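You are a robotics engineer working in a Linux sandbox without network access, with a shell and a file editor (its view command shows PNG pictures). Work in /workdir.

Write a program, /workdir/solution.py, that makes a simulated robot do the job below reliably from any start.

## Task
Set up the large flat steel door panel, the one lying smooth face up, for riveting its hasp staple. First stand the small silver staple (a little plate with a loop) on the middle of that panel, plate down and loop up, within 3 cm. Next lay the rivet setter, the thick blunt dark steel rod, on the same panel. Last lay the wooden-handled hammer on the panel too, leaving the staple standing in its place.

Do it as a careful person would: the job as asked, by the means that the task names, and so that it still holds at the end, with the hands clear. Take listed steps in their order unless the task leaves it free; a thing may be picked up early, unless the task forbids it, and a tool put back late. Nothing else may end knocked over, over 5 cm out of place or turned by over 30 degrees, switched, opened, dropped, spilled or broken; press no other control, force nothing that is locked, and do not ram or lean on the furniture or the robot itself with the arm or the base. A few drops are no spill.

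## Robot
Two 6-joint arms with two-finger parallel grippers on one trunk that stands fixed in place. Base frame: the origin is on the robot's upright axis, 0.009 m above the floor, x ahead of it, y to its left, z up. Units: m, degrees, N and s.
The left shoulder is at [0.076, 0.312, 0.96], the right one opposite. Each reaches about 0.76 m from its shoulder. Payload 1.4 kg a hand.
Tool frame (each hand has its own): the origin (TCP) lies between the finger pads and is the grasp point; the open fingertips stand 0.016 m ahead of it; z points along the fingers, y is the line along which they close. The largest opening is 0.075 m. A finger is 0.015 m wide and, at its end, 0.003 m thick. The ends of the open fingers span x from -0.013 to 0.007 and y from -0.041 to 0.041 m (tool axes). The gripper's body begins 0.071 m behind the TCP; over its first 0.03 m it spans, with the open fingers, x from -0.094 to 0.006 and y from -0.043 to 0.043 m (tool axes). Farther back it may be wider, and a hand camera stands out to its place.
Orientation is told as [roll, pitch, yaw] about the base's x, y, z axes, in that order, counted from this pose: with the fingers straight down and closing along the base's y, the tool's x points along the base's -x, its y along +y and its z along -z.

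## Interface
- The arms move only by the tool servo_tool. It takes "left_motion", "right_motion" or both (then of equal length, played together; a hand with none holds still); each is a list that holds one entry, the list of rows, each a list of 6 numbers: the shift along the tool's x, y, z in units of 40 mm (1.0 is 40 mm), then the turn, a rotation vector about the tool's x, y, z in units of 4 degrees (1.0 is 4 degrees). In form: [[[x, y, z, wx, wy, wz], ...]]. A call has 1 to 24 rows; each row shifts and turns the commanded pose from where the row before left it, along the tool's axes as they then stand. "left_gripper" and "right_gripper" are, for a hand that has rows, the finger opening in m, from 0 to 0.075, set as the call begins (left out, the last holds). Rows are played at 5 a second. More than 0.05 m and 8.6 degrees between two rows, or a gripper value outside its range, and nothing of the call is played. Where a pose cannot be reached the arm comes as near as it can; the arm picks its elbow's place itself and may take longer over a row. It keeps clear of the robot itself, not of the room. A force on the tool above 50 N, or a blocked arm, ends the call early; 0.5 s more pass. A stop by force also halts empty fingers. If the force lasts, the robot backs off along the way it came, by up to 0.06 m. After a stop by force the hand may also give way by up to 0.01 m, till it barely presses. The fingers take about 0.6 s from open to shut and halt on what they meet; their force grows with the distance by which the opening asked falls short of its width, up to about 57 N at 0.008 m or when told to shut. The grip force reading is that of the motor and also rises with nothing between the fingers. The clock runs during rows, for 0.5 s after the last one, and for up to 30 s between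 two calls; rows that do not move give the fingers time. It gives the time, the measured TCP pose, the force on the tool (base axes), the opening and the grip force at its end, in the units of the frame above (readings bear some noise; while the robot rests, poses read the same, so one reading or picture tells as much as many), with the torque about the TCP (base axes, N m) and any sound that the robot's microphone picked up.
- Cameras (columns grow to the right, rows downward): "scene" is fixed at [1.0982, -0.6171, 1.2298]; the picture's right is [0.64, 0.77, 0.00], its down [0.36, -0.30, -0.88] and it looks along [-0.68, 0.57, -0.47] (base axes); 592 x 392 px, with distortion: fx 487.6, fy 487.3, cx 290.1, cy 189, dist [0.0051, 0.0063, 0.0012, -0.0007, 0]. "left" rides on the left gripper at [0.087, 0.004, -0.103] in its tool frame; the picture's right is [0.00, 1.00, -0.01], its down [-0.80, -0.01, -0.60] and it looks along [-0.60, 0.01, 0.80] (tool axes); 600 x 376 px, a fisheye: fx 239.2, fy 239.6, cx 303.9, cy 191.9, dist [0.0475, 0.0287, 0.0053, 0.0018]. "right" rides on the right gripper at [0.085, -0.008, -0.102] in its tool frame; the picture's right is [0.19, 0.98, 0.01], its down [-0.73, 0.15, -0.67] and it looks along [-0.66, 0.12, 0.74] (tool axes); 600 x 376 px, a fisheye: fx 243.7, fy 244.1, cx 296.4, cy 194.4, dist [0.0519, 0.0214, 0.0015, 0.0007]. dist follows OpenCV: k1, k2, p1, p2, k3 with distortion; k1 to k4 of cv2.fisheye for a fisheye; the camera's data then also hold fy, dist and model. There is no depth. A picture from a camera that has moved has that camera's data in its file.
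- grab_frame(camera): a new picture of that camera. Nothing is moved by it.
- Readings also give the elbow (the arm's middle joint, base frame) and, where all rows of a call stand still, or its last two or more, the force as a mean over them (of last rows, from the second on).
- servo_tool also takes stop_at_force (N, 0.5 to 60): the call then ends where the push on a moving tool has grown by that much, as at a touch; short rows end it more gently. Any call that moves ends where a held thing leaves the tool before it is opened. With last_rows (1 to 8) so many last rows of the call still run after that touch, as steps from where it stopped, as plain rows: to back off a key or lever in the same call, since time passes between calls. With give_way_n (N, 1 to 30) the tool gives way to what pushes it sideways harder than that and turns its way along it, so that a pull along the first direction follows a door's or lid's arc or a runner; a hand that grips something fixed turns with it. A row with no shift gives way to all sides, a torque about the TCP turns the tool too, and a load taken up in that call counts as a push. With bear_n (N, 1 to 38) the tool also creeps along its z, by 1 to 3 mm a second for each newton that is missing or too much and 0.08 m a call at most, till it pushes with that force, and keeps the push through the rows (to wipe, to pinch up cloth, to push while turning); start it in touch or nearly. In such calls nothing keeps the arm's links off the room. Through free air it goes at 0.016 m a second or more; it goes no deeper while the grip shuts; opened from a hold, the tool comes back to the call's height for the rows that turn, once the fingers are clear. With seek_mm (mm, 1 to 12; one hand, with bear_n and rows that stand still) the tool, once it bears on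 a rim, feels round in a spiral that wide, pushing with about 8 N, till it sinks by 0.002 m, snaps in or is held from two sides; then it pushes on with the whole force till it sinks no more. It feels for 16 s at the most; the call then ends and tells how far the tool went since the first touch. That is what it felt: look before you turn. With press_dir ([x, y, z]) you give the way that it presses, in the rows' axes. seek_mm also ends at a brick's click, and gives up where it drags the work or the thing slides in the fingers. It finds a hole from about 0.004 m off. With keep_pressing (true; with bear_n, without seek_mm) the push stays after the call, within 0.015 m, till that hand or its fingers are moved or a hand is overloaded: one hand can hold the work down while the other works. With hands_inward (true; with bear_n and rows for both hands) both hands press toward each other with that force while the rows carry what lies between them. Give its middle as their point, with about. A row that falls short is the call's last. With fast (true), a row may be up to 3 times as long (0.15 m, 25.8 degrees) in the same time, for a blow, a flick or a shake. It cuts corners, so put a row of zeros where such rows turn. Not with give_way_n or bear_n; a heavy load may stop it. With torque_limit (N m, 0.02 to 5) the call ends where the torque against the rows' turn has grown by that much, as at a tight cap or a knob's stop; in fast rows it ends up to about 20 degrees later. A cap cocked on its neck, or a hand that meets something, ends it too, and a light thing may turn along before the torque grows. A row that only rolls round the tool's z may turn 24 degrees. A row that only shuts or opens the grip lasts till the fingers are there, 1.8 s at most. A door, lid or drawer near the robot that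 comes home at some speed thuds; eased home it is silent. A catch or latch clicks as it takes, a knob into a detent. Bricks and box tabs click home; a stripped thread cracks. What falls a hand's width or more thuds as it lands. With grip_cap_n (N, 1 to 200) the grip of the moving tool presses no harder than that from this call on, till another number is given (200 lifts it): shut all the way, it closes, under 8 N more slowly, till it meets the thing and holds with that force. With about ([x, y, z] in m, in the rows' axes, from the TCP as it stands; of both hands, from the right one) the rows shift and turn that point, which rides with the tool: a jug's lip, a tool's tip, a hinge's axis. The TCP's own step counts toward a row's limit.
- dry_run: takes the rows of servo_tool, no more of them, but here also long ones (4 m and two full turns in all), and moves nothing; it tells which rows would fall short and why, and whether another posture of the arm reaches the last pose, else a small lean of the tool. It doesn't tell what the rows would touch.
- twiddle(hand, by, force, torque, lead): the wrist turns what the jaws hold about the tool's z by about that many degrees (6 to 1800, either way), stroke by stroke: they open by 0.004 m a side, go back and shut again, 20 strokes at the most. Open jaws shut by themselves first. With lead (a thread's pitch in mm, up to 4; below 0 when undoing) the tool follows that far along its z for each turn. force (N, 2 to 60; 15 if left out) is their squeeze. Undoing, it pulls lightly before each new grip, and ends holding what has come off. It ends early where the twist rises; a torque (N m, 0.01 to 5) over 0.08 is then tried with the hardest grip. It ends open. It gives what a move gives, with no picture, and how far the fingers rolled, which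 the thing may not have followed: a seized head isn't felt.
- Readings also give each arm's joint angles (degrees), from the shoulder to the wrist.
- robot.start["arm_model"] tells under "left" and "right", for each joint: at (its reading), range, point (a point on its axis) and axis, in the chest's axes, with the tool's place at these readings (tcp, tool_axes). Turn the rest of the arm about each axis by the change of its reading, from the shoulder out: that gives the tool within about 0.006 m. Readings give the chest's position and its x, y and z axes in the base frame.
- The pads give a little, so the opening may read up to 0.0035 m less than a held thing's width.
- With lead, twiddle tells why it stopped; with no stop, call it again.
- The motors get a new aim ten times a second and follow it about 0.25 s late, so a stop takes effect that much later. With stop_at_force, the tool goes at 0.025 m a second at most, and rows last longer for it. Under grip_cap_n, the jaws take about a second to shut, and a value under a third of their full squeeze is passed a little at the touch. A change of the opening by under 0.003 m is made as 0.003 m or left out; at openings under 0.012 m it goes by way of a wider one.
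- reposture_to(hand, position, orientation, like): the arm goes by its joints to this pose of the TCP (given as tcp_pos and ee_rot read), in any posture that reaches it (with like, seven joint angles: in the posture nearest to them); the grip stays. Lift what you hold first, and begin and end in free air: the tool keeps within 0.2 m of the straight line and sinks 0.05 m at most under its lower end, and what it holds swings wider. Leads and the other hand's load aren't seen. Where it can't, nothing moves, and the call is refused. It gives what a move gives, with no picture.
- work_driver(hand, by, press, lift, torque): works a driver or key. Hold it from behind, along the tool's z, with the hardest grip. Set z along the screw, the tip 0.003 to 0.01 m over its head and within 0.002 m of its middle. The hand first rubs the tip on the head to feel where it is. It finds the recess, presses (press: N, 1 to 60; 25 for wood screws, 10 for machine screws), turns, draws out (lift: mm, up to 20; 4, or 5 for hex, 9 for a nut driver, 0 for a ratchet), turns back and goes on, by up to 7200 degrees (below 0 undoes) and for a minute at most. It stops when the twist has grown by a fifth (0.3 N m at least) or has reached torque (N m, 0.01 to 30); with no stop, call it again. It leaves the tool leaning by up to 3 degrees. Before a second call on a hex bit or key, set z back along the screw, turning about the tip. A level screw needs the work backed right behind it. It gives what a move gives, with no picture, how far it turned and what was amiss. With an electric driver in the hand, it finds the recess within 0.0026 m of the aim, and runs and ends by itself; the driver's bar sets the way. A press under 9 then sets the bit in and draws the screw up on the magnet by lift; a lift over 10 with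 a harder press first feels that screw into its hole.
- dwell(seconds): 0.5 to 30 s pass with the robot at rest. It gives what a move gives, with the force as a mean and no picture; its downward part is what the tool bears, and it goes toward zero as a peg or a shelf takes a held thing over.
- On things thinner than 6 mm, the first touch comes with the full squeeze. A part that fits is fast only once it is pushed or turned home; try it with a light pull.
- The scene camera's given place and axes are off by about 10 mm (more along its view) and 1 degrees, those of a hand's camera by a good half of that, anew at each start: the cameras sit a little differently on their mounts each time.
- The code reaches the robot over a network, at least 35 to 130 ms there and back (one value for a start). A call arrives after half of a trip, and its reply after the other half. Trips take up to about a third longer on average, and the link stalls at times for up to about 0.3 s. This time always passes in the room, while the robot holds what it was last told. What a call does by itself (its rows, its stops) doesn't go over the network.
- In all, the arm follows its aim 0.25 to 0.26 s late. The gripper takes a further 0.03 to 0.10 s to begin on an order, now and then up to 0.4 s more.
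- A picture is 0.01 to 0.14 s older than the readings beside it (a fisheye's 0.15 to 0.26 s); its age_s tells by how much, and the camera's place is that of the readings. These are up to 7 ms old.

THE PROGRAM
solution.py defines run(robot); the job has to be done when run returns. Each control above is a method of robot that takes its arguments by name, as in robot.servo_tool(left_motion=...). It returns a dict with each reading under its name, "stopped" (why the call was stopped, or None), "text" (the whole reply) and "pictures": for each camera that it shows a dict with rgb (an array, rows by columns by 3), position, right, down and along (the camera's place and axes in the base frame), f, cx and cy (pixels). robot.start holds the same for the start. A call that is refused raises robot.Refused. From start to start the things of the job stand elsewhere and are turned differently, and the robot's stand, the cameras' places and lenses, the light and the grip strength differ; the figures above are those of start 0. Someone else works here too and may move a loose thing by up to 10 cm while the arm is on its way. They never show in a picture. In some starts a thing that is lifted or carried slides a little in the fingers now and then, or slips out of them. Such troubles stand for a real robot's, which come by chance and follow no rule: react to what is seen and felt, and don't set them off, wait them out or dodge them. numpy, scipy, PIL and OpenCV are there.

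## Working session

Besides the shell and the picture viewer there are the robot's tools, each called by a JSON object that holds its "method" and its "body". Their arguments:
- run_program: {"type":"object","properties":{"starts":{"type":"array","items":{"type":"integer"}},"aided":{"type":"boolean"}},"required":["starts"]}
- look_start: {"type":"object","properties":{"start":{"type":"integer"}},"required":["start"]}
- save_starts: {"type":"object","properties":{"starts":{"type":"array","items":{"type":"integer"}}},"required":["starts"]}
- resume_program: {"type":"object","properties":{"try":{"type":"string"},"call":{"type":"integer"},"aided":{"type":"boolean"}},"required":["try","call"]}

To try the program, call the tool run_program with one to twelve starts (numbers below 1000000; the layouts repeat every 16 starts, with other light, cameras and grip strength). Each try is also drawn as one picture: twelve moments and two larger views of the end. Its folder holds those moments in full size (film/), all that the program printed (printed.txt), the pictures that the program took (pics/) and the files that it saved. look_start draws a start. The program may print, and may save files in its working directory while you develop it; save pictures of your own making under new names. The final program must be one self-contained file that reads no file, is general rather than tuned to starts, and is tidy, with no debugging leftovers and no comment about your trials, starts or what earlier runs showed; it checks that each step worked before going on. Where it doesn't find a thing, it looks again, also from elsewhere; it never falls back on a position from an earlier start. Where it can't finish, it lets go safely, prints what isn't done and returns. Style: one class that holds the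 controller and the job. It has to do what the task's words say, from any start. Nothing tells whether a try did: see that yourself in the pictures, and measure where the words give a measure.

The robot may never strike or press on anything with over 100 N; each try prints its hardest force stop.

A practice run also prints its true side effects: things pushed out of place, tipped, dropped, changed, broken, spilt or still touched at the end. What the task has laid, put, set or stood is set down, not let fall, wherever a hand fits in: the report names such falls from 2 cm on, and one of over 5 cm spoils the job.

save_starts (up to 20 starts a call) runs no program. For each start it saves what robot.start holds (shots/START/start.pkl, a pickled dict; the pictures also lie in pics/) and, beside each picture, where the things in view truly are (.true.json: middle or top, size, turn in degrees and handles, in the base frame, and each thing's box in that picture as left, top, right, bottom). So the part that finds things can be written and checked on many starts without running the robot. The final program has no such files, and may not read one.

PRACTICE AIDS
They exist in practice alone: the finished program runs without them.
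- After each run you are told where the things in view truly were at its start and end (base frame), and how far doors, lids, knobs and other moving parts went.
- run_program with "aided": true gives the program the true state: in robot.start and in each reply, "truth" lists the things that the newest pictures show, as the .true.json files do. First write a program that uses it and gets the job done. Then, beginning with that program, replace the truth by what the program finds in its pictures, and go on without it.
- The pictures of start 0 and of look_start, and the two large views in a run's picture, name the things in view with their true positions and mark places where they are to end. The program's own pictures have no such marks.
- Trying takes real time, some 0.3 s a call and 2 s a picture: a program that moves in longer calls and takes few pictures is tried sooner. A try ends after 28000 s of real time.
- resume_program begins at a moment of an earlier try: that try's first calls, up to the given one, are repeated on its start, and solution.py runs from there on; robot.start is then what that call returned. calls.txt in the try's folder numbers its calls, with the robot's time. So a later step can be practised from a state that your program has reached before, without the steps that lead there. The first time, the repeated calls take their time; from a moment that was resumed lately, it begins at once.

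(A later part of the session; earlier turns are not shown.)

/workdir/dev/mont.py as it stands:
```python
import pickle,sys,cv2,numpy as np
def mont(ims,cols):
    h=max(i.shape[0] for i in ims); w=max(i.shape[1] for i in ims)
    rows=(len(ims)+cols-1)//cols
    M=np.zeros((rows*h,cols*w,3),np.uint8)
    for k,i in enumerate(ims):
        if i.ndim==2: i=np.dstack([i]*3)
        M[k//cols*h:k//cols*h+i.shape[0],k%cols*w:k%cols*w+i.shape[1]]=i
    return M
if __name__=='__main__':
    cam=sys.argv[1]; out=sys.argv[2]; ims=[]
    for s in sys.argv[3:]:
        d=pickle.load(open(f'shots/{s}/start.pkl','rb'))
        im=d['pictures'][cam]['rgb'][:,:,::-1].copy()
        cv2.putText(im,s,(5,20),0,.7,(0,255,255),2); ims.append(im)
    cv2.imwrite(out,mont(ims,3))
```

```bash
cd /workdir && cat dev/arm.py dev/job.py
```

```text
from vis3 import *

UPPER_ARM, FOREARM, WRIST_LINK, ELBOW_OFFSET = 0.264, 0.2522, 0.074, 13.8
STIFFNESS = np.array([80.0, 80.0, 80.0, 10.0, 10.0])
UP = np.array([0.0, 0.0, 1.0])


def raised(pose, height):
    return pose + [0, 0, height, 0, 0, 0]


def displaced(pose, twist):
    """The pose shifted by twist[:3] and turned about its TCP by the rotation vector twist[3:]."""
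    turn = Rotation.from_rotvec(twist[3:]) * Rotation.from_euler("xyz", pose[3:], degrees=True)
    return pose + np.r_[twist[:3], wrap(turn.as_euler("xyz", degrees=True) - pose[3:])]


def bearing(hand, point):
    reach = point[:2] - SHOULDER[hand][:2]
    return np.degrees(np.arctan2(reach[1], reach[0]))


def posture(hand, pose):
    """Closed-form arm posture: its joints' places and axes, and the degrees to spare before a limit."""
    axes = tool_axes(pose)
    wrist = pose[:3] + axes @ [-0.044, 0, -0.1663]
    out, side, _ = yaw_axes(bearing(hand, wrist)).T
    pitch = np.arctan2(axes[:, 2] @ out, axes[2, 2]) % (2 * np.pi)
    shoulder = SHOULDER[hand] + 0.02 * out
    cuff = wrist - WRIST_LINK * (np.sin(pitch) * out + np.cos(pitch) * UP)
    span = cuff - shoulder
    cosine = (span @ span - UPPER_ARM ** 2 - FOREARM ** 2) / (2 * UPPER_ARM * FOREARM)
    bend = np.arccos(np.clip(cosine, -1, 1))
    swing = np.arctan2(span @ out, span[2]) - np.arctan2(FOREARM * np.sin(bend), UPPER_ARM + FOREARM * np.cos(bend))
    elbow = shoulder + UPPER_ARM * (np.sin(swing) * out + np.cos(swing) * UP)
    hinge = np.sin(pitch) * UP - np.cos(pitch) * out
    roll = np.degrees(np.arctan2(hinge @ axes[:, 1], -hinge @ axes[:, 0]))
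    spare = min(88 + ELBOW_OFFSET - np.degrees(pitch - swing - bend), (116 - abs(roll)) / 2, (0.995 - cosine) * 70)
    return SimpleNamespace(spare=spare, joints=np.array([shoulder, elbow, cuff, wrist]), axes=np.array([side, side, side, hinge]))


def sag(hand, pose):
    """How the soft joints let the tool sink and tip for each newton that it bears."""
    arm = posture(hand, pose)
    levers = np.cross(arm.axes, pose[:3] - arm.joints)
    return -levers[:, 2] / STIFFNESS[1:] @ np.hstack([levers, arm.axes])


def within_reach(hand, pose, spare=0.5):
    """The pose, with the fingers leant outward as far as the arm needs to take it."""
    for _ in range(60):
        arm = posture(hand, pose)
        if arm.spare >= spare:
            break
        pose = displaced(pose, np.r_[0, 0, 0, -np.radians(0.7) * arm.axes[0]])
    return pose


def spheres(start, end, radius, count):
    return np.c_[np.linspace(start, end, count), np.full(count, radius)]


BULK = {
    "staple": np.vstack([np.c_[PLATE, np.full(4, 0.001)], [0, 0, 0.0125, 0.0075]]),
    "setter": spheres((-0.029, 0, 0.0135), (0.029, 0, 0.0135), 0.0135, 6),
    "hammer": np.vstack([spheres((0, -0.033, 0.014), (0, 0.033, 0.014), 0.014, 6),
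                         spheres((-0.02, 0, 0.014), (-0.242, 0, 0.009), 0.009, 20)]),
}
# Grip: opening, least and greatest width of a good hold, fingertips' height over the ground, weight in N.
GRIP = {"staple": SimpleNamespace(opening=0.026, widths=(0.0005, 0.008), height=0.006, weight=0.0),
        "setter": SimpleNamespace(opening=0.052, widths=(0.016, 0.036), height=0.004, weight=3.0),
        "hammer": SimpleNamespace(opening=0.052, widths=(0.013, 0.032), height=0.003, weight=3.8)}


def in_room(balls, origin, axes, scale=1.0):
    return np.c_[scale * balls[:, :3] @ axes.T + origin, scale * balls[:, 3]]


def hand_bulk(pose, opening, camera):
    balls = [[*camera, 0.012]]
    for back in (0.002, 0.012, 0.024, 0.038, 0.054, 0.072):
        radius = 0.0015 + 0.07 * back + 1.4 * back ** 2
        for side in (-1, 1):
            y = side * (opening / 2 + radius)
            balls += list(spheres((0.007 - radius, y, TIP - back), (radius - 0.003 - 0.6 * back - 9 * back ** 2, y, TIP - back), radius, 4))
    return in_room(np.array(balls), pose[:3], tool_axes(pose))


def gap_between(first, second):
    if len(second) == 0:
        return 1.0
    return (np.linalg.norm(first[:, None, :3] - second[:, :3], axis=2) - first[:, 3:] - second[:, 3]).min()


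def gap_to_panel(panel, balls):
    beyond = np.c_[np.abs(on_panel_axes(panel, balls[:, :3])) - (PANEL_HALF + [0.006, 0]) * panel[4], balls[:, 2] - panel[2]]
    return (np.linalg.norm(np.maximum(beyond, 0), axis=1) + np.minimum(beyond.max(axis=1), 0) - balls[:, 3]).min()


def tip_drop(lean):
    """How far the lowest corner of the fingertips lies under the TCP."""
    lean = np.radians(lean)
    return TIP * np.cos(lean) + max(0.006 * np.sin(lean), -0.003 * np.sin(lean))


def panel_middle(panel):
    return panel[:3] + yaw_axes(panel[3]) @ [-0.001, 0.004, 0]
from arm import *

CARRY_GAP = 0.013


class Unfinished(Exception):
    """A step of the job that could not be done."""


class RivetingSetUp:
    def __init__(self, robot):
        self.robot = robot
        self.state = robot.start
        self.aim = {hand: self.reading(hand) for hand in HANDS}
        self.load = dict.fromkeys(HANDS, 0.0)
        self.mount = {hand: np.zeros(3) for hand in HANDS}
        self.belief = new_belief(np.array([0.55, 0.0, 0.8, 90.0, 1.0]))
        self.things = {}

    @property
    def panel(self):
        return self.belief[0][:5]

    @property
    def bench(self):
        return self.panel[2] - PANEL_THICK * self.panel[4]

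    def reading(self, hand):
        return np.r_[self.state[f"{hand}_tcp_pos"], self.state[f"{hand}_ee_rot"]]

    def opening(self, hand):
        return self.state[f"{hand}_gripper_width"]

    def pose(self, hand):
        reading = self.reading(hand)
        return displaced(reading, error_basis(hand, reading) @ self.belief[0])

    def as_read(self, hand, pose):
        return displaced(pose, -error_basis(hand, pose) @ self.belief[0])

    def reaches(self, hand, pose, spare=2.0):
        return posture(hand, self.as_read(hand, pose)).spare >= spare

    def camera_body(self, hand):
        picture, start = self.robot.start["pictures"][hand], self.robot.start
        axes = tool_axes(np.r_[0, 0, 0, start[f"{hand}_ee_rot"]])
        return axes.T @ (picture["position"] - 0.011 * np.array(picture["along"]) - start[f"{hand}_tcp_pos"]) - self.mount[hand]

    # Moving

    def play(self, aims, speed=0.15, rest=1, grip=None):
        """Take the commanded poses straight to the aims. False if the robot ended the move early."""
        count = int(np.ceil(max(max(np.linalg.norm((aim - self.aim[hand])[:3]) * 5 / speed,
                                    np.linalg.norm((aim - self.aim[hand])[3:]) / 5) for hand, aim in aims.items())))
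        shares = np.r_[np.arange(1, count + 1) / max(count, 1), np.ones(rest)]
        paths = {hand: [self.aim[hand]] + [within_reach(hand, self.aim[hand] + s * (aim - self.aim[hand])) for s in shares]
                 for hand, aim in aims.items()}
        for first in range(0, len(shares), 24):
            call = {}
            for hand, path in paths.items():
                part = path[first:first + 25]
                call[f"{hand}_motion"] = [[motion_row(a, b) for a, b in zip(part, part[1:])]]
                if grip is not None:
                    call[f"{hand}_gripper"] = float(grip)
                self.aim[hand] = part[-1]
            self.state = self.robot.servo_tool(**call)
            if self.state["stopped"] or "out of reach" in self.state["text"]:
                print("!!", self.state["stopped"], [l for l in self.state["text"].split("\n") if "reach" in l])  # DEV
                self.aim.update({hand: self.reading(hand) for hand in aims})
                return False
        return True

    def aim_for(self, hand, pose):
        reading = self.as_read(hand, pose)
        return displaced(reading, -self.load[hand] * sag(hand, reading))

    def move(self, hand, pose, **how):
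        return self.play({hand: self.aim_for(hand, pose)}, **how)

    def settle(self, hand, pose, within=0.002):
        """Work against the joints' friction until the tool is at the pose. False if something is in the way."""
        for _ in range(5):
            miss = pose - self.pose(hand)
            if np.abs(miss[:3]).max() < within:
                return True
            aim = self.aim[hand] + miss
            if np.linalg.norm((aim - self.aim_for(hand, pose))[:3]) > 0.022 or not self.play({hand: aim}, speed=0.04):
                break
        return np.abs((pose - self.pose(hand))[:3]).max() < within + 0.003

    def travel(self, hand, pose, grip=None):
        """Move an empty hand, high enough to pass over everything."""
        here, safe = self.pose(hand), self.bench + 0.105
        if np.linalg.norm((pose - here)[:2]) > 0.03 or abs(pose[5] - here[5]) > 15:
            for way in (here, pose):
                if way[2] < safe - 0.01:
                    self.move(hand, raised(way, safe - way[2]), rest=0)
        self.move(hand, pose, rest=2, grip=grip)

    def park(self, hand):
        pose = make_pose(SHOULDER[hand] * [1, 1.4, 1] + [0.22, 0, 0.05], 6)
        if np.linalg.norm((pose - self.pose(hand))[:3]) > 0.03:
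            self.travel(hand, pose)

    # Seeing

    def picture(self, hand):
        return self.robot.grab_frame(camera=hand)["pictures"][hand]

    def view_of(self, hand, picture):
        view = make_view(picture, self.reading(hand), self.opening(hand), self.mount[hand])
        view.hand = hand
        return view

    def look(self, hand):
        """A new picture, placed in the room by the panel's edges."""
        mean, cov = self.belief
        drift = np.zeros(len(mean))
        drift[[0, 1, 3]] = 0.002, 0.002, 0.4
        self.belief, view, gain = register((mean, cov + np.diag(drift ** 2)), self.view_of(hand, self.picture(hand)))
        return view

    def viewpoint(self, hand, target, height, heading=None):
        """The steepest pose from which the camera has the target in the open part of its picture."""
        heading = bearing(hand, target) if heading is None else heading
        for lean in range(0, 50, 2):
            pose = make_pose((0, 0, 0), lean, heading)
            back = height * np.tan(np.radians(lean + 18))
            pose[:3] = np.r_[target[:2], self.bench + height] - back * unit(heading) - tool_axes(pose) @ self.camera_body(hand)
            pose[0] = max(pose[0], 0.27)
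            if self.reaches(hand, pose):
                break
        return pose

    def find_panel(self):
        self.play({hand: raised(self.aim[hand], max(0.97 - self.aim[hand][2], 0)) for hand in HANDS})
        views = []
        for x, y, lean, grip in ((0.32, 0.14, 15, 0.075), (0.44, 0.15, 23, 0.0)):
            self.play({"left": make_pose((x, y, 1.05), lean), "right": make_pose((x, -y, 1.05), lean)}, rest=3, grip=grip)
            for hand in HANDS:
                picture = self.picture(hand)
                if grip:
                    fit = find_mount(picture, self.reading(hand), self.opening(hand))
                    self.mount[hand] = fit.params
                    print("mount", hand, fit.params, fit.match)  # DEV
                views.append(self.view_of(hand, picture))
        trials = [register_all(guess, views[i:] + views[:i]) for i in range(len(views)) for guess in panel_guesses(views[i], 2)]
        print("panel", [round(t[0]) for t in trials])  # DEV
        _, self.belief, self.overview = register_all(max(trials, key=lambda t: t[0])[1][0][:5], views)

    def survey(self, ahead=0.0, aside=0.39):
        height = min(0.34, 1.14 - self.bench)
        targets = {hand: self.panel[:3] + [ahead - 0.03, side * aside, 0] for hand, side in zip(HANDS, (1, -1))}
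        self.play({hand: self.aim_for(hand, self.viewpoint(hand, targets[hand], height, 0)) for hand in HANDS}, rest=2, grip=0.0)
        return [self.look(hand) for hand in HANDS]

    # Planning

    def bulk(self, thing):
        return in_room(BULK[thing.name], thing.origin, thing.axes, self.panel[4])

    def obstacles(self, name):
        return np.vstack([np.zeros((0, 4))] + [self.bulk(t) for other, t in self.things.items() if other != name])

    def hand_gap(self, hand, pose, opening, thing):
        """Least room round the open hand as it takes or leaves the thing."""
        balls = hand_bulk(pose, opening, self.camera_body(hand))
        camera = balls[:1]
        beside = balls if panel_margin(self.panel, pose[:3]) < 0 else camera
        return min(gap_between(balls, self.obstacles(thing.name)), gap_to_panel(self.panel, beside),
                   gap_between(camera, self.bulk(thing)), camera[0, 2] - camera[0, 3] - self.bench)

    def grasp_pose(self, thing, lean, heading):
        point = thing.origin + thing.axes @ [-0.042 * self.panel[4] * (thing.name == "hammer"), 0, 0]
        height = GRIP[thing.name].height + tip_drop(lean)
        middle = 0.0135 * self.panel[4]
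        back = (height - middle) * np.tan(np.radians(lean)) + 0.002 / np.cos(np.radians(lean))
        return make_pose(point + height * UP - back * unit(heading), lean, heading)

    def grasps(self, thing):
        """Every feasible way to take the thing, each with its cost."""
        yaw = thing.yaw + 90 * (thing.name == "staple")
        for hand in HANDS:
            toward = bearing(hand, thing.origin)
            for heading in (toward + wrap(yaw - toward), toward + wrap(yaw + 180 - toward)):
                for lean in range(8, 53, 3):
                    pose = self.grasp_pose(thing, lean, heading)
                    lifted = raised(pose, self.panel[2] + CARRY_GAP - thing.origin[2])
                    if self.reaches(hand, pose) and self.reaches(hand, lifted):
                        gap = self.hand_gap(hand, pose, GRIP[thing.name].opening, thing)
                        cost = lean / 30 + (abs(heading - toward) / 90) ** 2 + 300 * max(0.012 - gap, 0)
                        yield SimpleNamespace(hand=hand, pose=pose, lean=lean, heading=heading, cost=cost, gap=gap)

    def staple_spots(self, thing, grasp):
        """The nearest that this grasp can stand the staple to the middle."""
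        middle = panel_middle(self.panel)
        heading = bearing(grasp.hand, middle)
        for short in (0, 0.004, 0.008, 0.012, 0.016, 0.02, 0.025, 0.04, 0.06, 0.09):
            spot = make_thing("staple", middle - short * unit(heading), thing.yaw + heading - grasp.heading)
            for extra in (0, 5, 10, 15, 20):
                pose = self.release_pose(thing, grasp, spot, extra)
                if self.reaches(grasp.hand, raised(pose, CARRY_GAP), 1.5) and self.hand_gap(grasp.hand, pose, 0.02, spot) > 0.003:
                    yield 200 * short + extra / 15, spot, pose
                    return

    def release_pose(self, thing, grasp, spot, extra=0.0):
        heading = grasp.heading + spot.yaw - thing.yaw
        tip = turn_axes(-np.radians(extra) * unit(heading + 90))
        offset = tip @ yaw_axes(spot.yaw - thing.yaw) @ (grasp.pose[:3] - thing.origin)
        return make_pose(spot.origin + offset + 0.011 * np.sin(np.radians(extra)) * UP, grasp.lean + extra, heading)

    def tool_spots(self, thing):
        """Places where the tool lies wholly on the panel and well clear of the rest, best first."""
        spots, others, axes = [], self.obstacles(thing.name), yaw_axes(self.panel[3])
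        for u in np.arange(-0.2, 0.21, 0.02):
            for v in np.arange(-0.12, 0.121, 0.01):
                origin = self.panel[:3] + self.panel[4] * axes @ [u, v, 0]
                for yaw in thing.yaw + wrap(self.panel[3] - thing.yaw, 15) + np.arange(-90, 91, 15):
                    spot = make_thing(thing.name, origin, yaw)
                    balls = self.bulk(spot)
                    inside = (panel_margin(self.panel, balls[:, :3]) - balls[:, 3]).min()
                    if inside > 0.004:
                        gap = gap_between(balls, others)
                        cost = (4 * np.linalg.norm(origin - thing.origin) + abs(yaw - thing.yaw) / 90 + 60 * max(0.07 - gap, 0)
                                + 40 * max(0.02 - inside, 0) + 30 * max(0.075 - panel_margin(self.panel, origin), 0))
                        if gap > 0.025:
                            spots.append((cost, spot))
        return sorted(spots, key=lambda s: s[0])

    def carry_height(self, thing, grasp, release):
        """How far to raise the grasp so that the thing and the hand pass over the panel and whatever is on the way."""
        held = np.vstack([self.bulk(thing), hand_bulk(grasp.pose, 0.025, self.camera_body(grasp.hand))])
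        rise = self.panel[2] + CARRY_GAP - (held[:, 2] - held[:, 3]).min()
        others = self.obstacles(thing.name)
        held[:, :3] -= grasp.pose[:3]
        for share in np.linspace(0, 1, 25):
            step = share * (release - grasp.pose)
            balls = in_room(held, grasp.pose[:3] + step[:3] * [1, 1, 0], yaw_axes(step[5]))
            near = np.linalg.norm(balls[:, None, :2] - others[:, :2], axis=2) < balls[:, 3:] + others[:, 3] + 0.015
            need = others[:, 2] + others[:, 3] + CARRY_GAP - (balls[:, 2:3] - balls[:, 3:])
            rise = max([rise, *need[near]])
        return rise

    def plan(self, thing):
        best = SimpleNamespace(cost=np.inf)
        grasps = sorted(self.grasps(thing), key=lambda g: g.cost)
        spots = [] if thing.name == "staple" else self.tool_spots(thing)[:250]
        for grasp in grasps:
            options = self.staple_spots(thing, grasp) if thing.name == "staple" else (
                (cost, spot, self.release_pose(thing, grasp, spot)) for cost, spot in spots)
            for cost, spot, release in options:
                cost += grasp.cost
                if cost >= best.cost:
                    break
                if not self.reaches(grasp.hand, raised(release, CARRY_GAP), 1.5):
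                    continue
                rise = self.carry_height(thing, grasp, release)
                cost += 60 * max(thing.origin[2] + rise - self.panel[2] - CARRY_GAP, 0)
                cost += 150 * max(0.012 - self.hand_gap(grasp.hand, release, GRIP[thing.name].opening, spot), 0)
                if cost < best.cost:
                    best = SimpleNamespace(cost=cost, hand=grasp.hand, grasp=grasp, spot=spot, release=release, rise=rise)
        if best.cost == np.inf:
            raise Unfinished(f"no hand can bring the {thing.name} to the panel")
        return best

    # Handling

    def holds(self, hand, name):
        least, most = GRIP[name].widths
        return least < self.opening(hand) < most

    def take(self, thing, plan):
        hand, grasp, grip = plan.hand, plan.grasp, GRIP[thing.name]
        hover = raised(grasp.pose, max(plan.rise, 0.035))
        self.travel(hand, hover, grip.opening)
        seen = self.recheck(thing, self.look(hand))
        if seen is None:
            return False
        grasp.pose = self.grasp_pose(seen, grasp.lean, grasp.heading + wrap(seen.yaw - thing.yaw, 180))
        self.move(hand, raised(grasp.pose, 0.028), speed=0.06)
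        self.settle(hand, raised(grasp.pose, 0.028), 0.004)
        self.play({hand: self.aim[hand] + grasp.pose - self.pose(hand)}, speed=0.04)
        self.note("down", hand, grasp.pose)  # DEV
        if not self.settle(hand, grasp.pose):
            self.note("blocked", hand, grasp.pose)  # DEV
            return False
        self.note("settled", hand, grasp.pose)  # DEV
        self.play({hand: self.reading(hand)}, rest=4, grip=0.0)
        self.note("shut", hand, grasp.pose)  # DEV
        return self.holds(hand, thing.name)

    def bear(self, hand, name, pose, speed):
        """Move the held thing and learn its weight from how the arm sags. False if it is lost."""
        if not self.move(hand, pose, speed=speed) and self.state["stopped"]:
            return False
        self.load[hand] += float(np.clip((self.pose(hand)[2] - pose[2]) / sag(hand, pose)[2], -2, 2)) * 0.8
        self.note("bear", hand, pose)  # DEV
        return self.holds(hand, name)

    def carry(self, thing, plan):
        hand = plan.hand
        lifted = raised(plan.grasp.pose, plan.rise)
        self.load[hand] = GRIP[thing.name].weight * self.panel[4] ** 3
        for _ in range(4):
            if not self.bear(hand, thing.name, lifted, 0.06):
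                return False
            if self.pose(hand)[2] > lifted[2] - 0.003:
                break
        over = raised(plan.release, thing.origin[2] + plan.rise - plan.spot.origin[2])
        legs = int(np.linalg.norm((over - lifted)[:3]) / 0.07) + 1
        return all(self.bear(hand, thing.name, lifted + (over - lifted) * (leg + 1) / legs, 0.1) for leg in range(legs))

    def touch_down(self, hand, pose):
        """Lower the hand in short steps until what it holds rests on something."""
        self.move(hand, raised(pose, 0.004), speed=0.04)
        self.note("near", hand, pose)  # DEV
        trim = (pose - self.pose(hand)) * [1, 1, 0, 1, 1, 1] * 0.7
        self.load[hand] = 0.0
        self.play({hand: self.aim_for(hand, pose) + trim}, speed=0.03)
        for _ in range(14):
            before = self.reading(hand)[2]
            self.play({hand: raised(self.aim[hand], -0.003)}, speed=0.03)
            self.note("step", hand, pose)  # DEV
            if before - self.reading(hand)[2] < 0.0009 and before - self.aim[hand][2] > 0.007:
                break
        self.play({hand: raised(self.reading(hand), -0.001)}, speed=0.04)

    def let_go(self, hand):
        self.load[hand] = 0.0
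        width = self.opening(hand)
        for extra in (0.006, 0.024):
            self.play({hand: self.aim[hand]}, rest=2, grip=min(max(width + extra, 0.013), 0.075))
        self.move(hand, raised(self.pose(hand), 0.045), speed=0.06)


def make_thing(name, origin, yaw):
    return SimpleNamespace(name=name, origin=np.asarray(origin, float), yaw=yaw, axes=yaw_axes(yaw))


def motion_row(start, end):
    axes = tool_axes(start)
    turn = Rotation.from_matrix(axes.T @ tool_axes(end)).as_rotvec(degrees=True)
    return np.r_[axes.T @ (end - start)[:3] / 0.04, turn / 4].tolist()
```

```bash
cd /workdir && cat dev/shuffle.py dev/util.py dev/showlog.py; cut -c1-220 runs/006_start19/printed.txt | head -150
```

```text
from job import *
import pickle, time
NAMES={'staple':'hasp staple','setter':'rivet snap','hammer':'ball-pein hammer'}
class Shuffle(RivetingSetUp):
    def __init__(s,robot):
        super().__init__(robot); s.log=[]; s.truth={t['name']:t for t in robot.start['truth']}; s.tag='P'; s.target=None
    def picture(s,hand):
        r=s.robot.grab_frame(camera=hand); s.truth.update({t['name']:t for t in r['truth']})
        s.log.append(dict(tag=s.tag,cam=hand,pic=dict(r['pictures'][hand]),truth=dict(s.truth),seen={t['name']:t.get('box') for t in r['truth']},state={k:v for k,v in s.state.items() if k not in('pictures','truth','text')}))
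        return r['pictures'][hand]
    def look(s,hand):
        v=super().look(hand); s.log[-1]['placed']=(v.place,v.axes,s.panel.copy()); s.log[-1]['mount']=s.mount[hand]; return v
    def note(s,tag,hand,pose):
        print('  ',tag,'off',np.round((s.pose(hand)-pose)*[1e3,1e3,1e3,1,1,1],1),'lag',np.round((s.reading(hand)-s.aim[hand])[:3]*1e3,1),'w',s.opening(hand),'load %.1f'%s.load[hand])
    def true(s,n):
        t=s.truth[NAMES[n]]; c=np.array(t['centre']); yaw=t['yaw']+80*(n=='setter')
        if n=='hammer': c=c+.119*s.panel[4]*unit(yaw)
        c[2]=surface_height(s.panel,c); return make_thing(n,c,yaw)
    def recheck(s,thing,view):
        t=s.true(thing.name); return t if np.linalg.norm(t.origin-thing.origin)<.015 else None
    def close(s,n,p,height=.21):
        hand=min(HANDS,key=lambda h:np.linalg.norm(p-SHOULDER[h])); s.park([h for h in HANDS if h!=hand][0])
        s.travel(hand,s.viewpoint(hand,p,height+p[2]-s.bench),0.075); s.tag=n[:2]+'_view'; s.look(hand)
        s.things={m:s.true(m) for m in NAMES}; t=s.truth[NAMES[n]]; print(' truth',n,t['centre'],t['yaw'],t['tilt'],'panel',s.truth['steel cabinet door panel']['centre'],np.round(s.panel,3)); return s.things[n]
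    def staple_spots(s,thing,grasp):
        if s.target is None: yield from super().staple_spots(thing,grasp)
        else:
            for c,sp in s.target: yield c,sp,s.release_pose(thing,grasp,sp)
    def tool_spots(s,thing): return s.target or super().tool_spots(thing)
    def bring(s,n):
        for attempt in range(4):
            thing=s.close(n,s.true(n).origin); t=time.time(); p=s.plan(thing); s.park([h for h in HANDS if h!=p.hand][0])
            print(n,p.hand,'cost %.1f gap %.3f rise %.3f'%(p.cost,p.grasp.gap,p.rise),np.round(p.grasp.pose,3),np.round(p.release,3),'spot',np.round(p.spot.origin,3),round(p.spot.yaw),'%.1fs'%(time.time()-t))
            s.tag=n[:2]+'_hover'
            if s.take(thing,p) and s.carry(thing,p):
                s.tag=n[:2]+'_over'; s.picture(p.hand); t=s.truth[NAMES[n]]; print('   held',t['centre'],t['yaw'],t['tilt'],'foot over panel %.3f'%(t['foot_top_z'][0]-s.panel[2]))
                s.touch_down(p.hand,p.release); s.let_go(p.hand); s.close(n,p.spot.origin); return
            print('FAILED'); here=s.pose(p.hand)[:3]; s.let_go(p.hand); here[2]=surface_height(s.panel,here); s.close(n,here,.26)
    def run(s,rounds):
        s.find_panel(); s.tag='S'; s.survey()
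        for n in NAMES: s.bring(n)
        rng=np.random.default_rng(int(s.robot.start['pictures']['left']['f']*10))
        for r in range(rounds):
            for n in ('hammer','setter','staple'):
                s.target=[]; th=s.true(n)
                while len(s.target)<25:
                    o=np.array([s.panel[0]+rng.uniform(-.08,.07),s.panel[1]+rng.uniform(.2,.44)*(-1 if n=='hammer' else 1),s.bench]); sp=make_thing(n,o,th.yaw+rng.uniform(-85,85))
                    if gap_to_panel(s.panel,s.bulk(sp))>.015 and gap_between(s.bulk(sp),s.obstacles(n))>.02 and (s.bulk(sp)[:,1]-s.panel[1]).min()>-.5: s.target.append((len(s.target)*.3,sp))
                try: s.bring(n)
                except Unfinished as e: print(e)
            for h in HANDS: s.park(h)
            s.tag='S'; s.survey()
        for h in HANDS: s.park(h)
def run(robot):
    np.set_printoptions(suppress=True,linewidth=200,precision=4)
    j=Shuffle(robot)
    try: j.run(ROUNDS)
    finally: pickle.dump(j.log,open('log.pkl','wb')); print(' '*3100)
ROUNDS=2
import pickle,glob,time,sys,os
from mont import mont
from vis3 import *
np.set_printoptions(precision=3,suppress=True,linewidth=170)
RUNS=sorted(os.path.basename(os.path.dirname(f)) for f in glob.glob('/workdir/runs/00[45]_*/log.pkl'))
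def lpose(l): h=l['cam']; s=l['state']; return np.r_[s[h+'_tcp_pos'],s[h+'_ee_rot']]
def load(run):
    L=[l for l in pickle.load(open(f'/workdir/runs/{run}/log.pkl','rb')) if l['cam']!='scene']
    fn=f'/workdir/runs/{run}/mount.pkl'
    if not os.path.exists(fn):
        M={}
        for h in HANDS:
            F=[find_mount(l['pic'],lpose(l),l['state'][h+'_gripper_width']) for l in L if l['cam']==h and l['state'][h+'_gripper_width']>.055]
            M[h]=np.median([f.params for f in F],0); print(run,h,M[h]*1e3,np.std([f.params for f in F if f.match>.7],0)*1e3)
        pickle.dump(M,open(fn,'wb'))
    M=pickle.load(open(fn,'rb'))
    for l in L: l['mount']=M[l['cam']]
    return L
def lview(l):
    h=l['cam']; s=l['state']
    v=make_view(l['pic'],np.r_[s[h+'_tcp_pos'],s[h+'_ee_rot']],s[h+'_gripper_width'],l['mount']); v.hand=h; return v
def tpanel(l):
    P=l['truth']['steel cabinet door panel']; return np.array([*P['centre'][:2],P['foot_top_z'][1],P['yaw'],P['size'][0]/.491])
def bgr(v,mask=False):
    im=v.rgb[:,:,::-1].astype(np.uint8).copy()
    if mask: cv2.drawContours(im,cv2.findContours((v.free>.5).astype(np.uint8),cv2.RETR_LIST,1)[0],-1,(255,0,255),1)
    return im
def dots(im,px,col=(0,0,255),r=1):
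    for p in px:
        if np.all(np.abs(p)<5000): cv2.circle(im,tuple(np.round(p).astype(int).tolist()),r,col,-1)
def label(im,t): cv2.putText(im,t,(4,14),0,.5,(0,255,255),1); return im
def tthing(l,name):
    k=tpanel(l)[4]
    if name=='staple': t=l['truth']['hasp staple']; return np.r_[t['centre'][:2],t['yaw']]
    if name=='setter': t=l['truth']['rivet snap']; return np.r_[t['centre'][:2],t['yaw']+80]
    t=l['truth']['ball-pein hammer']; return np.r_[t['centre'][:2]+.119*k*unit(t['yaw'])[:2],t['yaw']]
def placed(run):
    L=load(run); P=pickle.load(open('/workdir/dev/placed.pkl','rb'))[run]; V=[]
    for l,p in zip(L,P):
        v=None
        if p: v=lview(l); v.place,v.axes,v.panel=p
        V.append(v)
    return L,V
import pickle,cv2,sys,re
sys.path.insert(0,'dev')
from mont import mont
ims=[]
for run in sys.argv[2:]:
  for i,l in enumerate(pickle.load(open(f'runs/{run}/log.pkl','rb'))):
    if not re.search(sys.argv[1],l['tag']+':'+l['cam']): continue
    im=l['pic']['rgb'][:376,:,::-1].copy(); cv2.putText(im,f"{run} {i} {l['tag']}",(5,20),0,.6,(0,255,255),1); ims.append(im)
cv2.imwrite('dev/a.png',mont(ims,3))
mount left [-0.0015  0.0049  0.005 ] 0.8100891559736527
mount right [-0.0006 -0.0009  0.0008] 0.8422317440480876
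panel [78, 336, 0, 0, 78, 336, 0, 228, 78, 336, 0, 0, 78, 336, 0, 0]
 truth staple [0.32, 0.468, 0.766] -63.0 0 panel [0.485, 0.043, 0.771] [  0.487   0.043   0.783 -86.449   1.058]
staple left cost 0.3 gap 0.114 rise 0.043 [ 0.317  0.467  0.776  0.    -8.    27.   ] [  0.488   0.046   0.806   0.     -8.    -30.687] spot [0.491 0.044 0.783] -121 0.0s
   down off [-2.5 -1.4 -1.7 -0.   0.4 -0. ] lag [ 0.3 -0.2  1.8] w 0.0255 load 0.0
   settled off [-0.5 -0.3 -0.6 -0.1  0.2 -0. ] lag [-0.2 -0.5  1.1] w 0.0255 load 0.0
   shut off [-0.2 -0.6 -0.6 -0.1  0.2 -0.1] lag [ 0.3 -0.3  0. ] w 0.0014 load 0.0
   bear off [-3.1 -2.4 -4.7 -0.1  1.1 -0. ] lag [-2.9 -2.7 -4.7] w 0.0014 load 1.6
   bear off [-1.2 -1.5 -2.2 -0.   0.5 -0. ] lag [-2.6 -2.6 -4.6] w 0.0014 load 2.8
   bear off [ 1.6  1.   2.1 -0.5 -0.4  0.4] lag [-1.2 -0.1 -2. ] w 0.0014 load 1.6
   bear off [ 0.9  0.3  4.3 -0.3 -0.7 -0.1] lag [-0.9  0.1  1.8] w 0.0014 load 0.0
   bear off [-1.2  0.6  1.4 -0.1 -0.4  0.3] lag [-1.2  0.6  1.3] w 0.0014 load -0.6
   bear off [-1.5  2.7 -0.3 -0.1 -0.3  0.2] lag [-0.8  2.4  0.9] w 0.0014 load -0.5
   bear off [ 0.5  2.   1.9 -0.1 -0.4  0.4] lag [1.1 1.7 3.1] w 0.0014 load -1.1
   bear off [ 0.9  2.2  0.5 -0.1 -0.3  0.7] lag [2.2 1.4 3.8] w 0.0014 load -1.2
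   bear off [ 0.7  2.5 -0.   0.2  0.1  0.7] lag [2.  1.5 4.4] w 0.0014 load -1.2
   held [0.493, 0.045, 0.807] -120.0 1 foot over panel 0.014
   near off [ 2.6  1.2  8.   0.1 -0.4  0.5] lag [4.  0.3 8.4] w 0.0014 load -1.2
   step off [ 1.9  1.   2.8  0.1 -0.4  0.5] lag [3.7 1.8 5.8] w 0.0014 load 0.0
   step off [ 1.9  1.   2.6  0.1 -0.4  0.5] lag [3.7 1.8 8.6] w 0.0014 load 0.0
 truth staple [0.493, 0.044, 0.797] -120.0 0 panel [0.485, 0.043, 0.771] [  0.486   0.042   0.784 -86.402   1.056]
 truth setter [0.503, 0.378, 0.77] -86.0 87 panel [0.485, 0.043, 0.771] [  0.486   0.042   0.784 -86.402   1.056]
setter left cost 1.0 gap 0.044 rise 0.043 [ 0.5    0.378  0.775  0.    -8.    -6.   ] [  0.515   0.214   0.805   0.     -8.    -11.402] spot [0.518 0.213 0.784] -11 0.4s
   down off [ 1.6  0.5  1.5  0.  -0.1  0.1] lag [1.9 3.1 6. ] w 0.0522 load 0.0
   settled off [ 1.6  0.5  1.5  0.  -0.1  0.1] lag [1.9 3.1 6. ] w 0.0522 load 0.0
   shut off [ 1.7  1.5  1.7  0.1 -0.1  0.2] lag [0.1 1.  0.2] w 0.0245 load 0.0
   bear off [ -4.2   0.7 -10.2  -0.3   1.3   0.2] lag [ -8.9  -0.5 -20.6] w 0.0245 load 5.1
   bear off [-2.8  0.3 -6.1 -0.3  1.1  0.2] lag [ -9.6  -1.4 -21.3] w 0.0245 load 6.7
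   bear off [-0.7  1.5 -2.3 -0.1  0.4  0.2] lag [ -9.7  -0.5 -22.2] w 0.0245 load 7.4
   bear off [ 2.5  0.9  3.5 -0.3 -0.5  0.2] lag [ -7.4   0.3 -18.1] w 0.0241 load 6.4
   bear off [ 2.9 -0.2 11.9 -0.2 -1.3 -0.1] lag [-5.7  0.6 -7.3] w 0.0241 load 4.8
   bear off [-0.   1.4  6.1 -0.5 -0.4 -0. ] lag [-6.4  2.7 -9. ] w 0.0241 load 3.2
   held [0.517, 0.213, 0.813] -82.0 84 foot over panel 0.003
   near off [ 1.4  1.   9.6 -0.4 -0.4 -0.1] lag [-3.1  2.  -4.6] w 0.0241 load 3.2
   step off [ 0.8  1.2  8.  -0.1 -0.3  0.3] lag [ 1.7  1.8 11. ] w 0.0241 load 0.0
 truth setter [0.518, 0.215, 0.801] -91.0 87 panel [0.485, 0.043, 0.771] [  0.484   0.043   0.784 -86.398   1.056]
 truth hammer [0.425, -0.334, 0.767] -8.0 2 panel [0.485, 0.043, 0.771] [  0.485   0.045   0.785 -85.973   1.055]
hammer right cost 2.0 gap 0.084 rise 0.043 [ 0.503 -0.345  0.775  0.    -8.    -8.   ] [  0.429  -0.083   0.805   0.     -8.    -70.973] spot [ 0.444 -0.127  0.785] -71 0.3s
   down off [ 1.2 -0.5  0.4  0.2 -0.  -0.1] lag [3.4 1.2 6.7] w 0.0518 load 0.0
   settled off [ 1.2 -0.5  0.4  0.2 -0.  -0.1] lag [3.4 1.2 6.7] w 0.0518 load 0.0
   shut off [ 1.5 -0.9  0.8  0.1 -0.1 -0. ] lag [ 0.3 -0.4  0.4] w 0.021 load 0.0
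   bear off [ -5.1  -0.  -13.1  -0.    1.5  -0. ] lag [-12.5   0.9 -26.3] w 0.021 load 6.1
   bear off [-2.6  0.4 -7.5 -0.   0.9  0.1] lag [-12.7   1.6 -25.4] w 0.021 load 7.7
   bear off [-1.8  0.1 -5.4  0.1  0.7  0.1] lag [-14.5   1.6 -28.1] w 0.021 load 9.1
   bear off [ 0.8  0.2 -0.2  0.1  0.2  0.1] lag [-14.4   2.  -27.3] w 0.021 load 9.2
   bear off [3.6 1.3 2.4 0.7 0.1 0.5] lag [-11.9  -0.1 -22.7] w 0.021 load 8.5
   bear off [ 1.9  2.1  1.   0.9  0.5 -0. ] lag [-12.4  -2.3 -21.3] w 0.021 load 8.2
   bear off [6.2 3.8 1.8 1.3 0.6 0.2] lag [ -7.5  -3.5 -20. ] w 0.021 load 7.6
   bear off [4.9 3.7 9.  1.7 1.  0.2] lag [ -7.6  -5.7 -12.6] w 0.021 load 6.0
   held [0.41, -0.011, 0.816] -71.0 1 foot over panel 0.015
   near off [ 4.9  2.7 12.7  1.5  1.  -0. ] lag [-5.2 -4.9 -8.2] w 0.021 load 6.0
   step off [-0.   0.7  3.6  0.1  0.5  0.2] lag [3.4 2.6 6.7] w 0.021 load 0.0
   step off [0.1 0.6 3.4 0.1 0.5 0.2] lag [3.5 2.5 9.5] w 0.021 load 0.0
 truth hammer [0.406, -0.014, 0.799] -71.0 2 panel [0.485, 0.043, 0.771] [  0.484   0.046   0.784 -86.153   1.057]
 truth hammer [0.406, -0.014, 0.799] -71.0 2 panel [0.485, 0.043, 0.771] [  0.484   0.045   0.784 -86.32    1.056]
hammer right cost 1.4 gap 0.084 rise 0.013 [  0.432  -0.088   0.804   0.     -8.    -71.   ] [ 0.494 -0.297  0.774  0.    -8.     7.913] spot [ 0.541 -0.291  0.755] 8 0.1s
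   down off [ 2.2  1.6  3.2  0.2 -0.   0. ] lag [2.1 0.2 6.9] w 0.0518 load 0.0
   settled off [ 1.1  1.2  0.5  0.2 -0.   0. ] lag [3.2 1.4 7.4] w 0.0518 load 0.0
   shut off [-0.4 -0.9  0.8 -0.2  0.1  0.2] lag [-1.4 -2.   0.3] w 0.0206 load 0.0
   bear off [ -3.6  -1.9 -10.2  -1.    0.1   0.4] lag [-11.1  -7.6 -23. ] w 0.0206 load 6.1
   bear off [-2.5 -1.  -7.9 -0.6  0.1  0.3] lag [-12.7  -8.7 -25.2] w 0.0206 load 7.7
   bear off [ 0.7  1.6 -2.2  0.3  0.4  0.2] lag [-12.1  -8.2 -24.1] w 0.0206 load 8.3
   bear off [ 2.5  1.  -0.7  0.1  0.2 -0.2] lag [-11.5  -7.  -23.3] w 0.0206 load 8.5
   bear off [ 0.5  1.2  0.6  0.1 -0.3 -0.2] lag [-13.8  -4.3 -22.1] w 0.0206 load 8.3
   bear off [ 2.6 -0.2  9.5  0.4 -1.2 -0.2] lag [-11.5  -2.9 -13.1] w 0.0206 load 6.7
   bear off [ 0.4 -1.3  5.5 -0.3 -0.5 -0.1] lag [-11.2  -1.2 -13.7] w 0.0206 load 5.2
   held [0.412, -0.309, 0.819] 8.0 5 foot over panel 0.011
   near off [ 0.8 -0.8  8.7 -0.2 -0.3  0. ] lag [-9.3 -0.9 -9.6] w 0.0206 load 5.2
   step off [-1.4  0.5  3.2  0.4  0.1 -0.1] lag [-0.8 -0.3  6.3] w 0.0206 load 0.0
   step off [-1.6  0.2  2.9  0.4  0.1 -0.1] lag [-1.  -0.6  9. ] w 0.0206 load 0.0
 truth hammer [0.41, -0.308, 0.767] 8.0 2 panel [0.486, 0.043, 0.771] [  0.485   0.046   0.785 -86.072   1.056]
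 truth setter [0.518, 0.215, 0.801] -91.0 87 panel [0.486, 0.043, 0.771] [  0.484   0.044   0.785 -86.227   1.056]
setter left cost 0.3 gap 0.107 rise 0.013 [  0.515   0.216   0.805   0.     -8.    -11.   ] [  0.429   0.44    0.776   0.     -8.    -54.189] spot [0.431 0.438 0.755] -54 0.0s
   down off [ 3.1 -0.9 12.3 -0.1 -1.2 -0.1] lag [2.3 1.7 6.1] w 0.0522 load 0.0
   settled off [-1.4  0.1 -1.4 -0.  -0.1 -0.1] lag [0.9 1.6 4.8] w 0.0522 load 0.0
   shut off [-0.8  1.1 -1.1  0.1 -0.1  0. ] lag [0.6 1.  0.3] w 0.0245 load 0.0
   bear off [-3.5  2.1 -5.3  0.   1.   0. ] lag [ -8.1   2.8 -16.4] w 0.0245 load 4.9
   bear off [-2.   1.7 -2.6  0.   0.7  0.1] lag [ -8.4   2.9 -17.9] w 0.0245 load 5.5
   bear off [-0.1  0.1 -2.5 -0.   0.2  0.2] lag [ -7.6   0.2 -18. ] w 0.0245 load 6.2
   bear off [ 0.7  1.8 -0.4  0.3  0.2  0.3] lag [ -7.9   0.3 -16.5] w 0.0245 load 6.4
   bear off [ 2.2  2.2 -0.1  0.5  0.2  0.2] lag [ -6.6  -0.9 -15.6] w 0.0245 load 6.4
   bear off [ 3.6  1.8 -0.1  0.6  0.2 -0.1] lag [ -5.2  -3.  -15.5] w 0.0245 load 6.4
   held [0.435, 0.437, 0.815] -136.0 87 foot over panel 0.006
   near off [ 5.7  2.8 15.   1.5 -0.  -0.2] lag [-4.4 -2.2 -4. ] w 0.0245 load 6.4
   step off [-6.8 -2.1 -3.3 -1.5  0.2  0.3] lag [-2.7 -0.5 -0.2] w 0.0245 load 0.0
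   step off [-6.7 -2.4 -3.2 -1.5  0.2  0.3] lag [-2.6 -0.8  2.9] w 0.0245 load 0.0
   step off [-6.6 -2.3 -3.3 -1.5  0.2  0.3] lag [-2.5 -0.7  5.8] w 0.0245 load 0.0
   step off [-6.6 -2.3 -3.6 -1.5  0.2  0.3] lag [-2.5 -0.7  8.5] w 0.0245 load 0.0
 truth setter [0.425, 0.432, 0.77] -134.0 87 panel [0.486, 0.043, 0.771] [  0.484   0.044   0.785 -86.262   1.056]
 truth staple [0.493, 0.044, 0.797] -120.0 0 panel [0.486, 0.043, 0.771] [  0.485   0.043   0.785 -86.208   1.055]
staple left cost 0.3 gap 0.114 rise 0.013 [  0.49    0.046   0.808   0.     -8.    -30.   ] [ 0.496  0.464  0.778  0.    -8.    26.311] spot [0.499 0.465 0.755] -64 0.0s
   down off [ 1.6 -1.4  1.4  0.   0.1  0.1] lag [ 1.8 -0.8  6.9] w 0.0262 load 0.0
   settled off [ 1.6 -1.4  1.4  0.   0.1  0.1] lag [ 1.8 -0.8  6.9] w 0.0262 load 0.0
   shut off [ 1.  -0.4  0.6  0.   0.4  0.1] lag [-0.6  0.9 -0.8] w 0.0014 load 0.0
   bear off [ -3.2   2.8 -11.2  -0.    1.6   0.1] lag [ -3.4   2.4 -11.1] w 0.0014 load 1.6
   bear off [-0.7  0.7 -1.8  0.   0.3  0.1] lag [-2.5  1.6 -7.6] w 0.0014 load 2.0
   bear off [ 1.1 -0.4 -0.2 -0.  -0.  -0.4] lag [-1.3  0.6 -6.6] w 0.0014 load 2.0
   bear off [ 2.2 -1.2 -0.4 -0.1  0.2 -0.3] lag [-0.4 -0.5 -6.4] w 0.0014 load 2.1
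   bear off [ 3.2 -0.4  0.7 -0.1 -0.3 -0.1] lag [ 0.4 -0.  -5.4] w 0.0014 load 1.9
   bear off [ 0.4  0.  -0.2  0.1  0.1 -0.2] lag [-2.2 -0.2 -5.7] w 0.0014 load 2.0
   bear off [ 3.3  1.2  9.1 -0.  -1.3 -0.2] lag [0.6 0.9 3.2] w 0.0014 load 0.4
   bear off [ 1.2  0.9  3.1  0.  -0.6 -0.1] lag [0.7 0.7 1.8] w 0.0014 load -0.4
   held [0.5, 0.462, 0.813] -64.0 1 foot over panel 0.018
   near off [ 1.2  1.2  8.   0.  -0.5 -0. ] lag [1.8 1.3 5.1] w 0.0014 load -0.4
   step off [ 1.8  1.4  3.6  0.  -0.7 -0. ] lag [2.6 2.3 6.7] w 0.0014 load 0.0
   step off [ 1.7  1.4  0.3  0.  -0.5 -0. ] lag [2.5 2.2 6.4] w 0.0014 load 0.0
   step off [ 1.5  1.8 -2.3  0.  -0.6 -0. ] lag [2.3 2.6 6.8] w 0.0014 load 0.0
   step off [ 1.9  1.2 -1.8  0.  -0.6 -0.1] lag [ 2.7  2.  10.3] w 0.0014 load 0.0
 truth staple [0.501, 0.462, 0.766] -64.0 0 panel [0.486, 0.043, 0.771] [  0.487   0.043   0.785 -86.198   1.055]
 truth hammer [0.41, -0.308, 0.767] 8.0 2 panel [0.486, 0.043, 0.771] [  0.488   0.041   0.785 -86.355   1.055]
hammer right cost 0.3 gap 0.049 rise 0.043 [ 0.488 -0.297  0.775  0.    -8.     8.   ] [  0.39   -0.341   0.775   0.     -8.    -51.264] spot [ 0.42  -0.378  0.755] -51 0.0s
   down off [ 1.6 -0.2  1.6  0.1  0.1  0.1] lag [ 2.7 -2.3  5.2] w 0.0514 load 0.0
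   settled off [ 1.6 -0.2  1.6  0.1  0.1  0.1] lag [ 2.7 -2.3  5.2] w 0.0514 load 0.0
   shut off [ 2.  -1.3  1.8 -0.   0.   0. ] lag [ 0.4 -1.1  0.2] w 0.0206 load 0.0
   bear off [ -5.5  -1.4 -12.8   0.2   1.5   0. ] lag [-13.1  -1.1 -25.2] w 0.0206 load 6.1
   bear off [-4.4 -1.1 -9.4  0.1  1.3  0.1] lag [-14.8  -0.8 -26.3] w 0.0206 load 7.7
   bear off [-2.2 -1.3 -5.6  0.1  0.7 -0. ] lag [-15.3  -1.  -26.9] w 0.0206 load 9.3
   bear off [ 2.1 -0.8  0.2 -0.1 -0.   0.1] lag [-13.8  -0.5 -25.5] w 0.0206 load 9.2
   bear off [ 5.   1.2  1.6  0.7 -0.2  0.7] lag [-10.3   1.3 -19. ] w 0.0206 load 8.6
   bear off [4.7 0.8 1.  0.7 0.  0.4] lag [ -9.5   1.1 -14.5] w 0.0206 load 8.2
   held [0.344, -0.273, 0.807] -51.0 1 foot over panel 0.005
   near off [ 4.   0.3 10.1  0.9 -0.3  0.3] lag [-10.5   0.6  -7.7] w 0.0206 load 8.2
   step off [-1.6 -0.7  1.4 -0.1  0.2 -0.1] lag [ 1.2 -0.6  4.6] w 0.0206 load 0.0
   step off [-1.6 -0.7  1.2 -0.1  0.2 -0.1] lag [ 1.2 -0.6  7.4] w 0.0206 load 0.0
 truth hammer [0.341, -0.274, 0.766] -52.0 2 panel [0.486, 0.043, 0.771] [  0.484   0.043   0.785 -86.45    1.055]
 truth setter [0.425, 0.432, 0.77] -134.0 87 panel [0.486, 0.043, 0.771] [  0.484   0.043   0.785 -86.45    1.055]
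setter left cost 0.9 gap 0.041 rise 0.043 [  0.423   0.434   0.776   0.     -8.    -54.   ] [ 0.423  0.416  0.776  0.    -8.    -8.559] spot [0.426 0.416 0.756] -9 0.0s
   down off [ 1.   0.1  0.2  0.  -0.1 -0. ] lag [2.7 2.2 3.8] w 0.0522 load 0.0
   settled off [ 1.   0.1  0.2  0.  -0.1 -0. ] lag [2.7 2.2 3.8] w 0.0522 load 0.0
   shut off [ 0.1  0.4 -1.1  0.1 -0.1 -0. ] lag [-0.9  0.3 -1.3] w 0.0245 load 0.0
!! stopped in row 6 (left hand): the held thing left the tool; the commanded pose is now the measured one []
FAILED
 truth setter [0.414, 0.428, 0.77] -134.0 87 panel [0.486, 0.043, 0.771] [  0.484   0.045   0.785 -86.207   1.054]
 truth setter [0.414, 0.428, 0.77] -134.0 87 panel [0.486, 0.043, 0.771] [  0.484   0.045   0.785 -86.207   1.054]
setter left cost 0.9 gap 0.052 rise 0.043 [  0.412   0.43    0.776   0.     -8.    -54.   ] [ 0.423  0.416  0.776  0.    -8.    -8.559] spot [0.426 0.416 0.756] -9 0.0s
   down off [ 1.9  0.5  1.2  0.   0.  -0.1] lag [1.9 1.4 5. ] w 0.0518 load 0.0
   settled off [ 1.9  0.5  1.2  0.   0.  -0.1] lag [1.9 1.4 5. ] w 0.0518 load 0.0
   shut off [ 0.9  0.1  1.4 -0.2  0.  -0.1] lag [-0.9 -0.4  0.2] w 0.0245 load 0.0
   bear off [-4.8 -1.  -8.3 -1.3  0.4  0.2] lag [ -9.4  -3.9 -16.1] w 0.0245 load 5.1
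   bear off [-1.2  0.2 -2.6 -0.5  0.2  0.1] lag [ -7.9  -3.7 -14. ] w 0.0245 load 6.1
   bear off [ 0.3  1.3  7.3  0.3 -0.6 -0.2] lag [-7.1 -1.7 -6.3] w 0.0245 load 4.5
   held [0.424, 0.416, 0.817] -85.0 86 foot over panel 0.007
   near off [ 2.7  2.4 11.1  0.3 -0.7 -0.1] lag [-3.5 -0.  -2.6] w 0.0245 load 4.5
   step off [-3.4  0.3  1.9 -0.2  0.6 -0. ] lag [-1.4  1.6  4.9] w 0.0245 load 0.0
   step off [-3.4  0.3  1.8 -0.2  0.6 -0. ] lag [-1.4  1.6  7.8] w 0.0245 load 0.0
 truth setter [0.42, 0.415, 0.77] -88.0 87 panel [0.486, 0.043, 0.771] [  0.484   0.043   0.785 -86.51    1.054]
 truth staple [0.501, 0.462, 0.766] -64.0 0 panel [0.486, 0.043, 0.771] [  0.484   0.043   0.785 -86.51    1.054]
staple left cost 0.3 gap 0.045 rise 0.043 [ 0.498  0.461  0.778  0.    -8.    26.   ] [ 0.462  0.33   0.778  0.    -8.    67.748] spot [0.463 0.333 0.756] -22 0.0s
   down off [-0.9 -0.4 -0.1  0.2  0.4  0.3] lag [ 1.1 -0.9  6.2] w 0.0262 load 0.0
```

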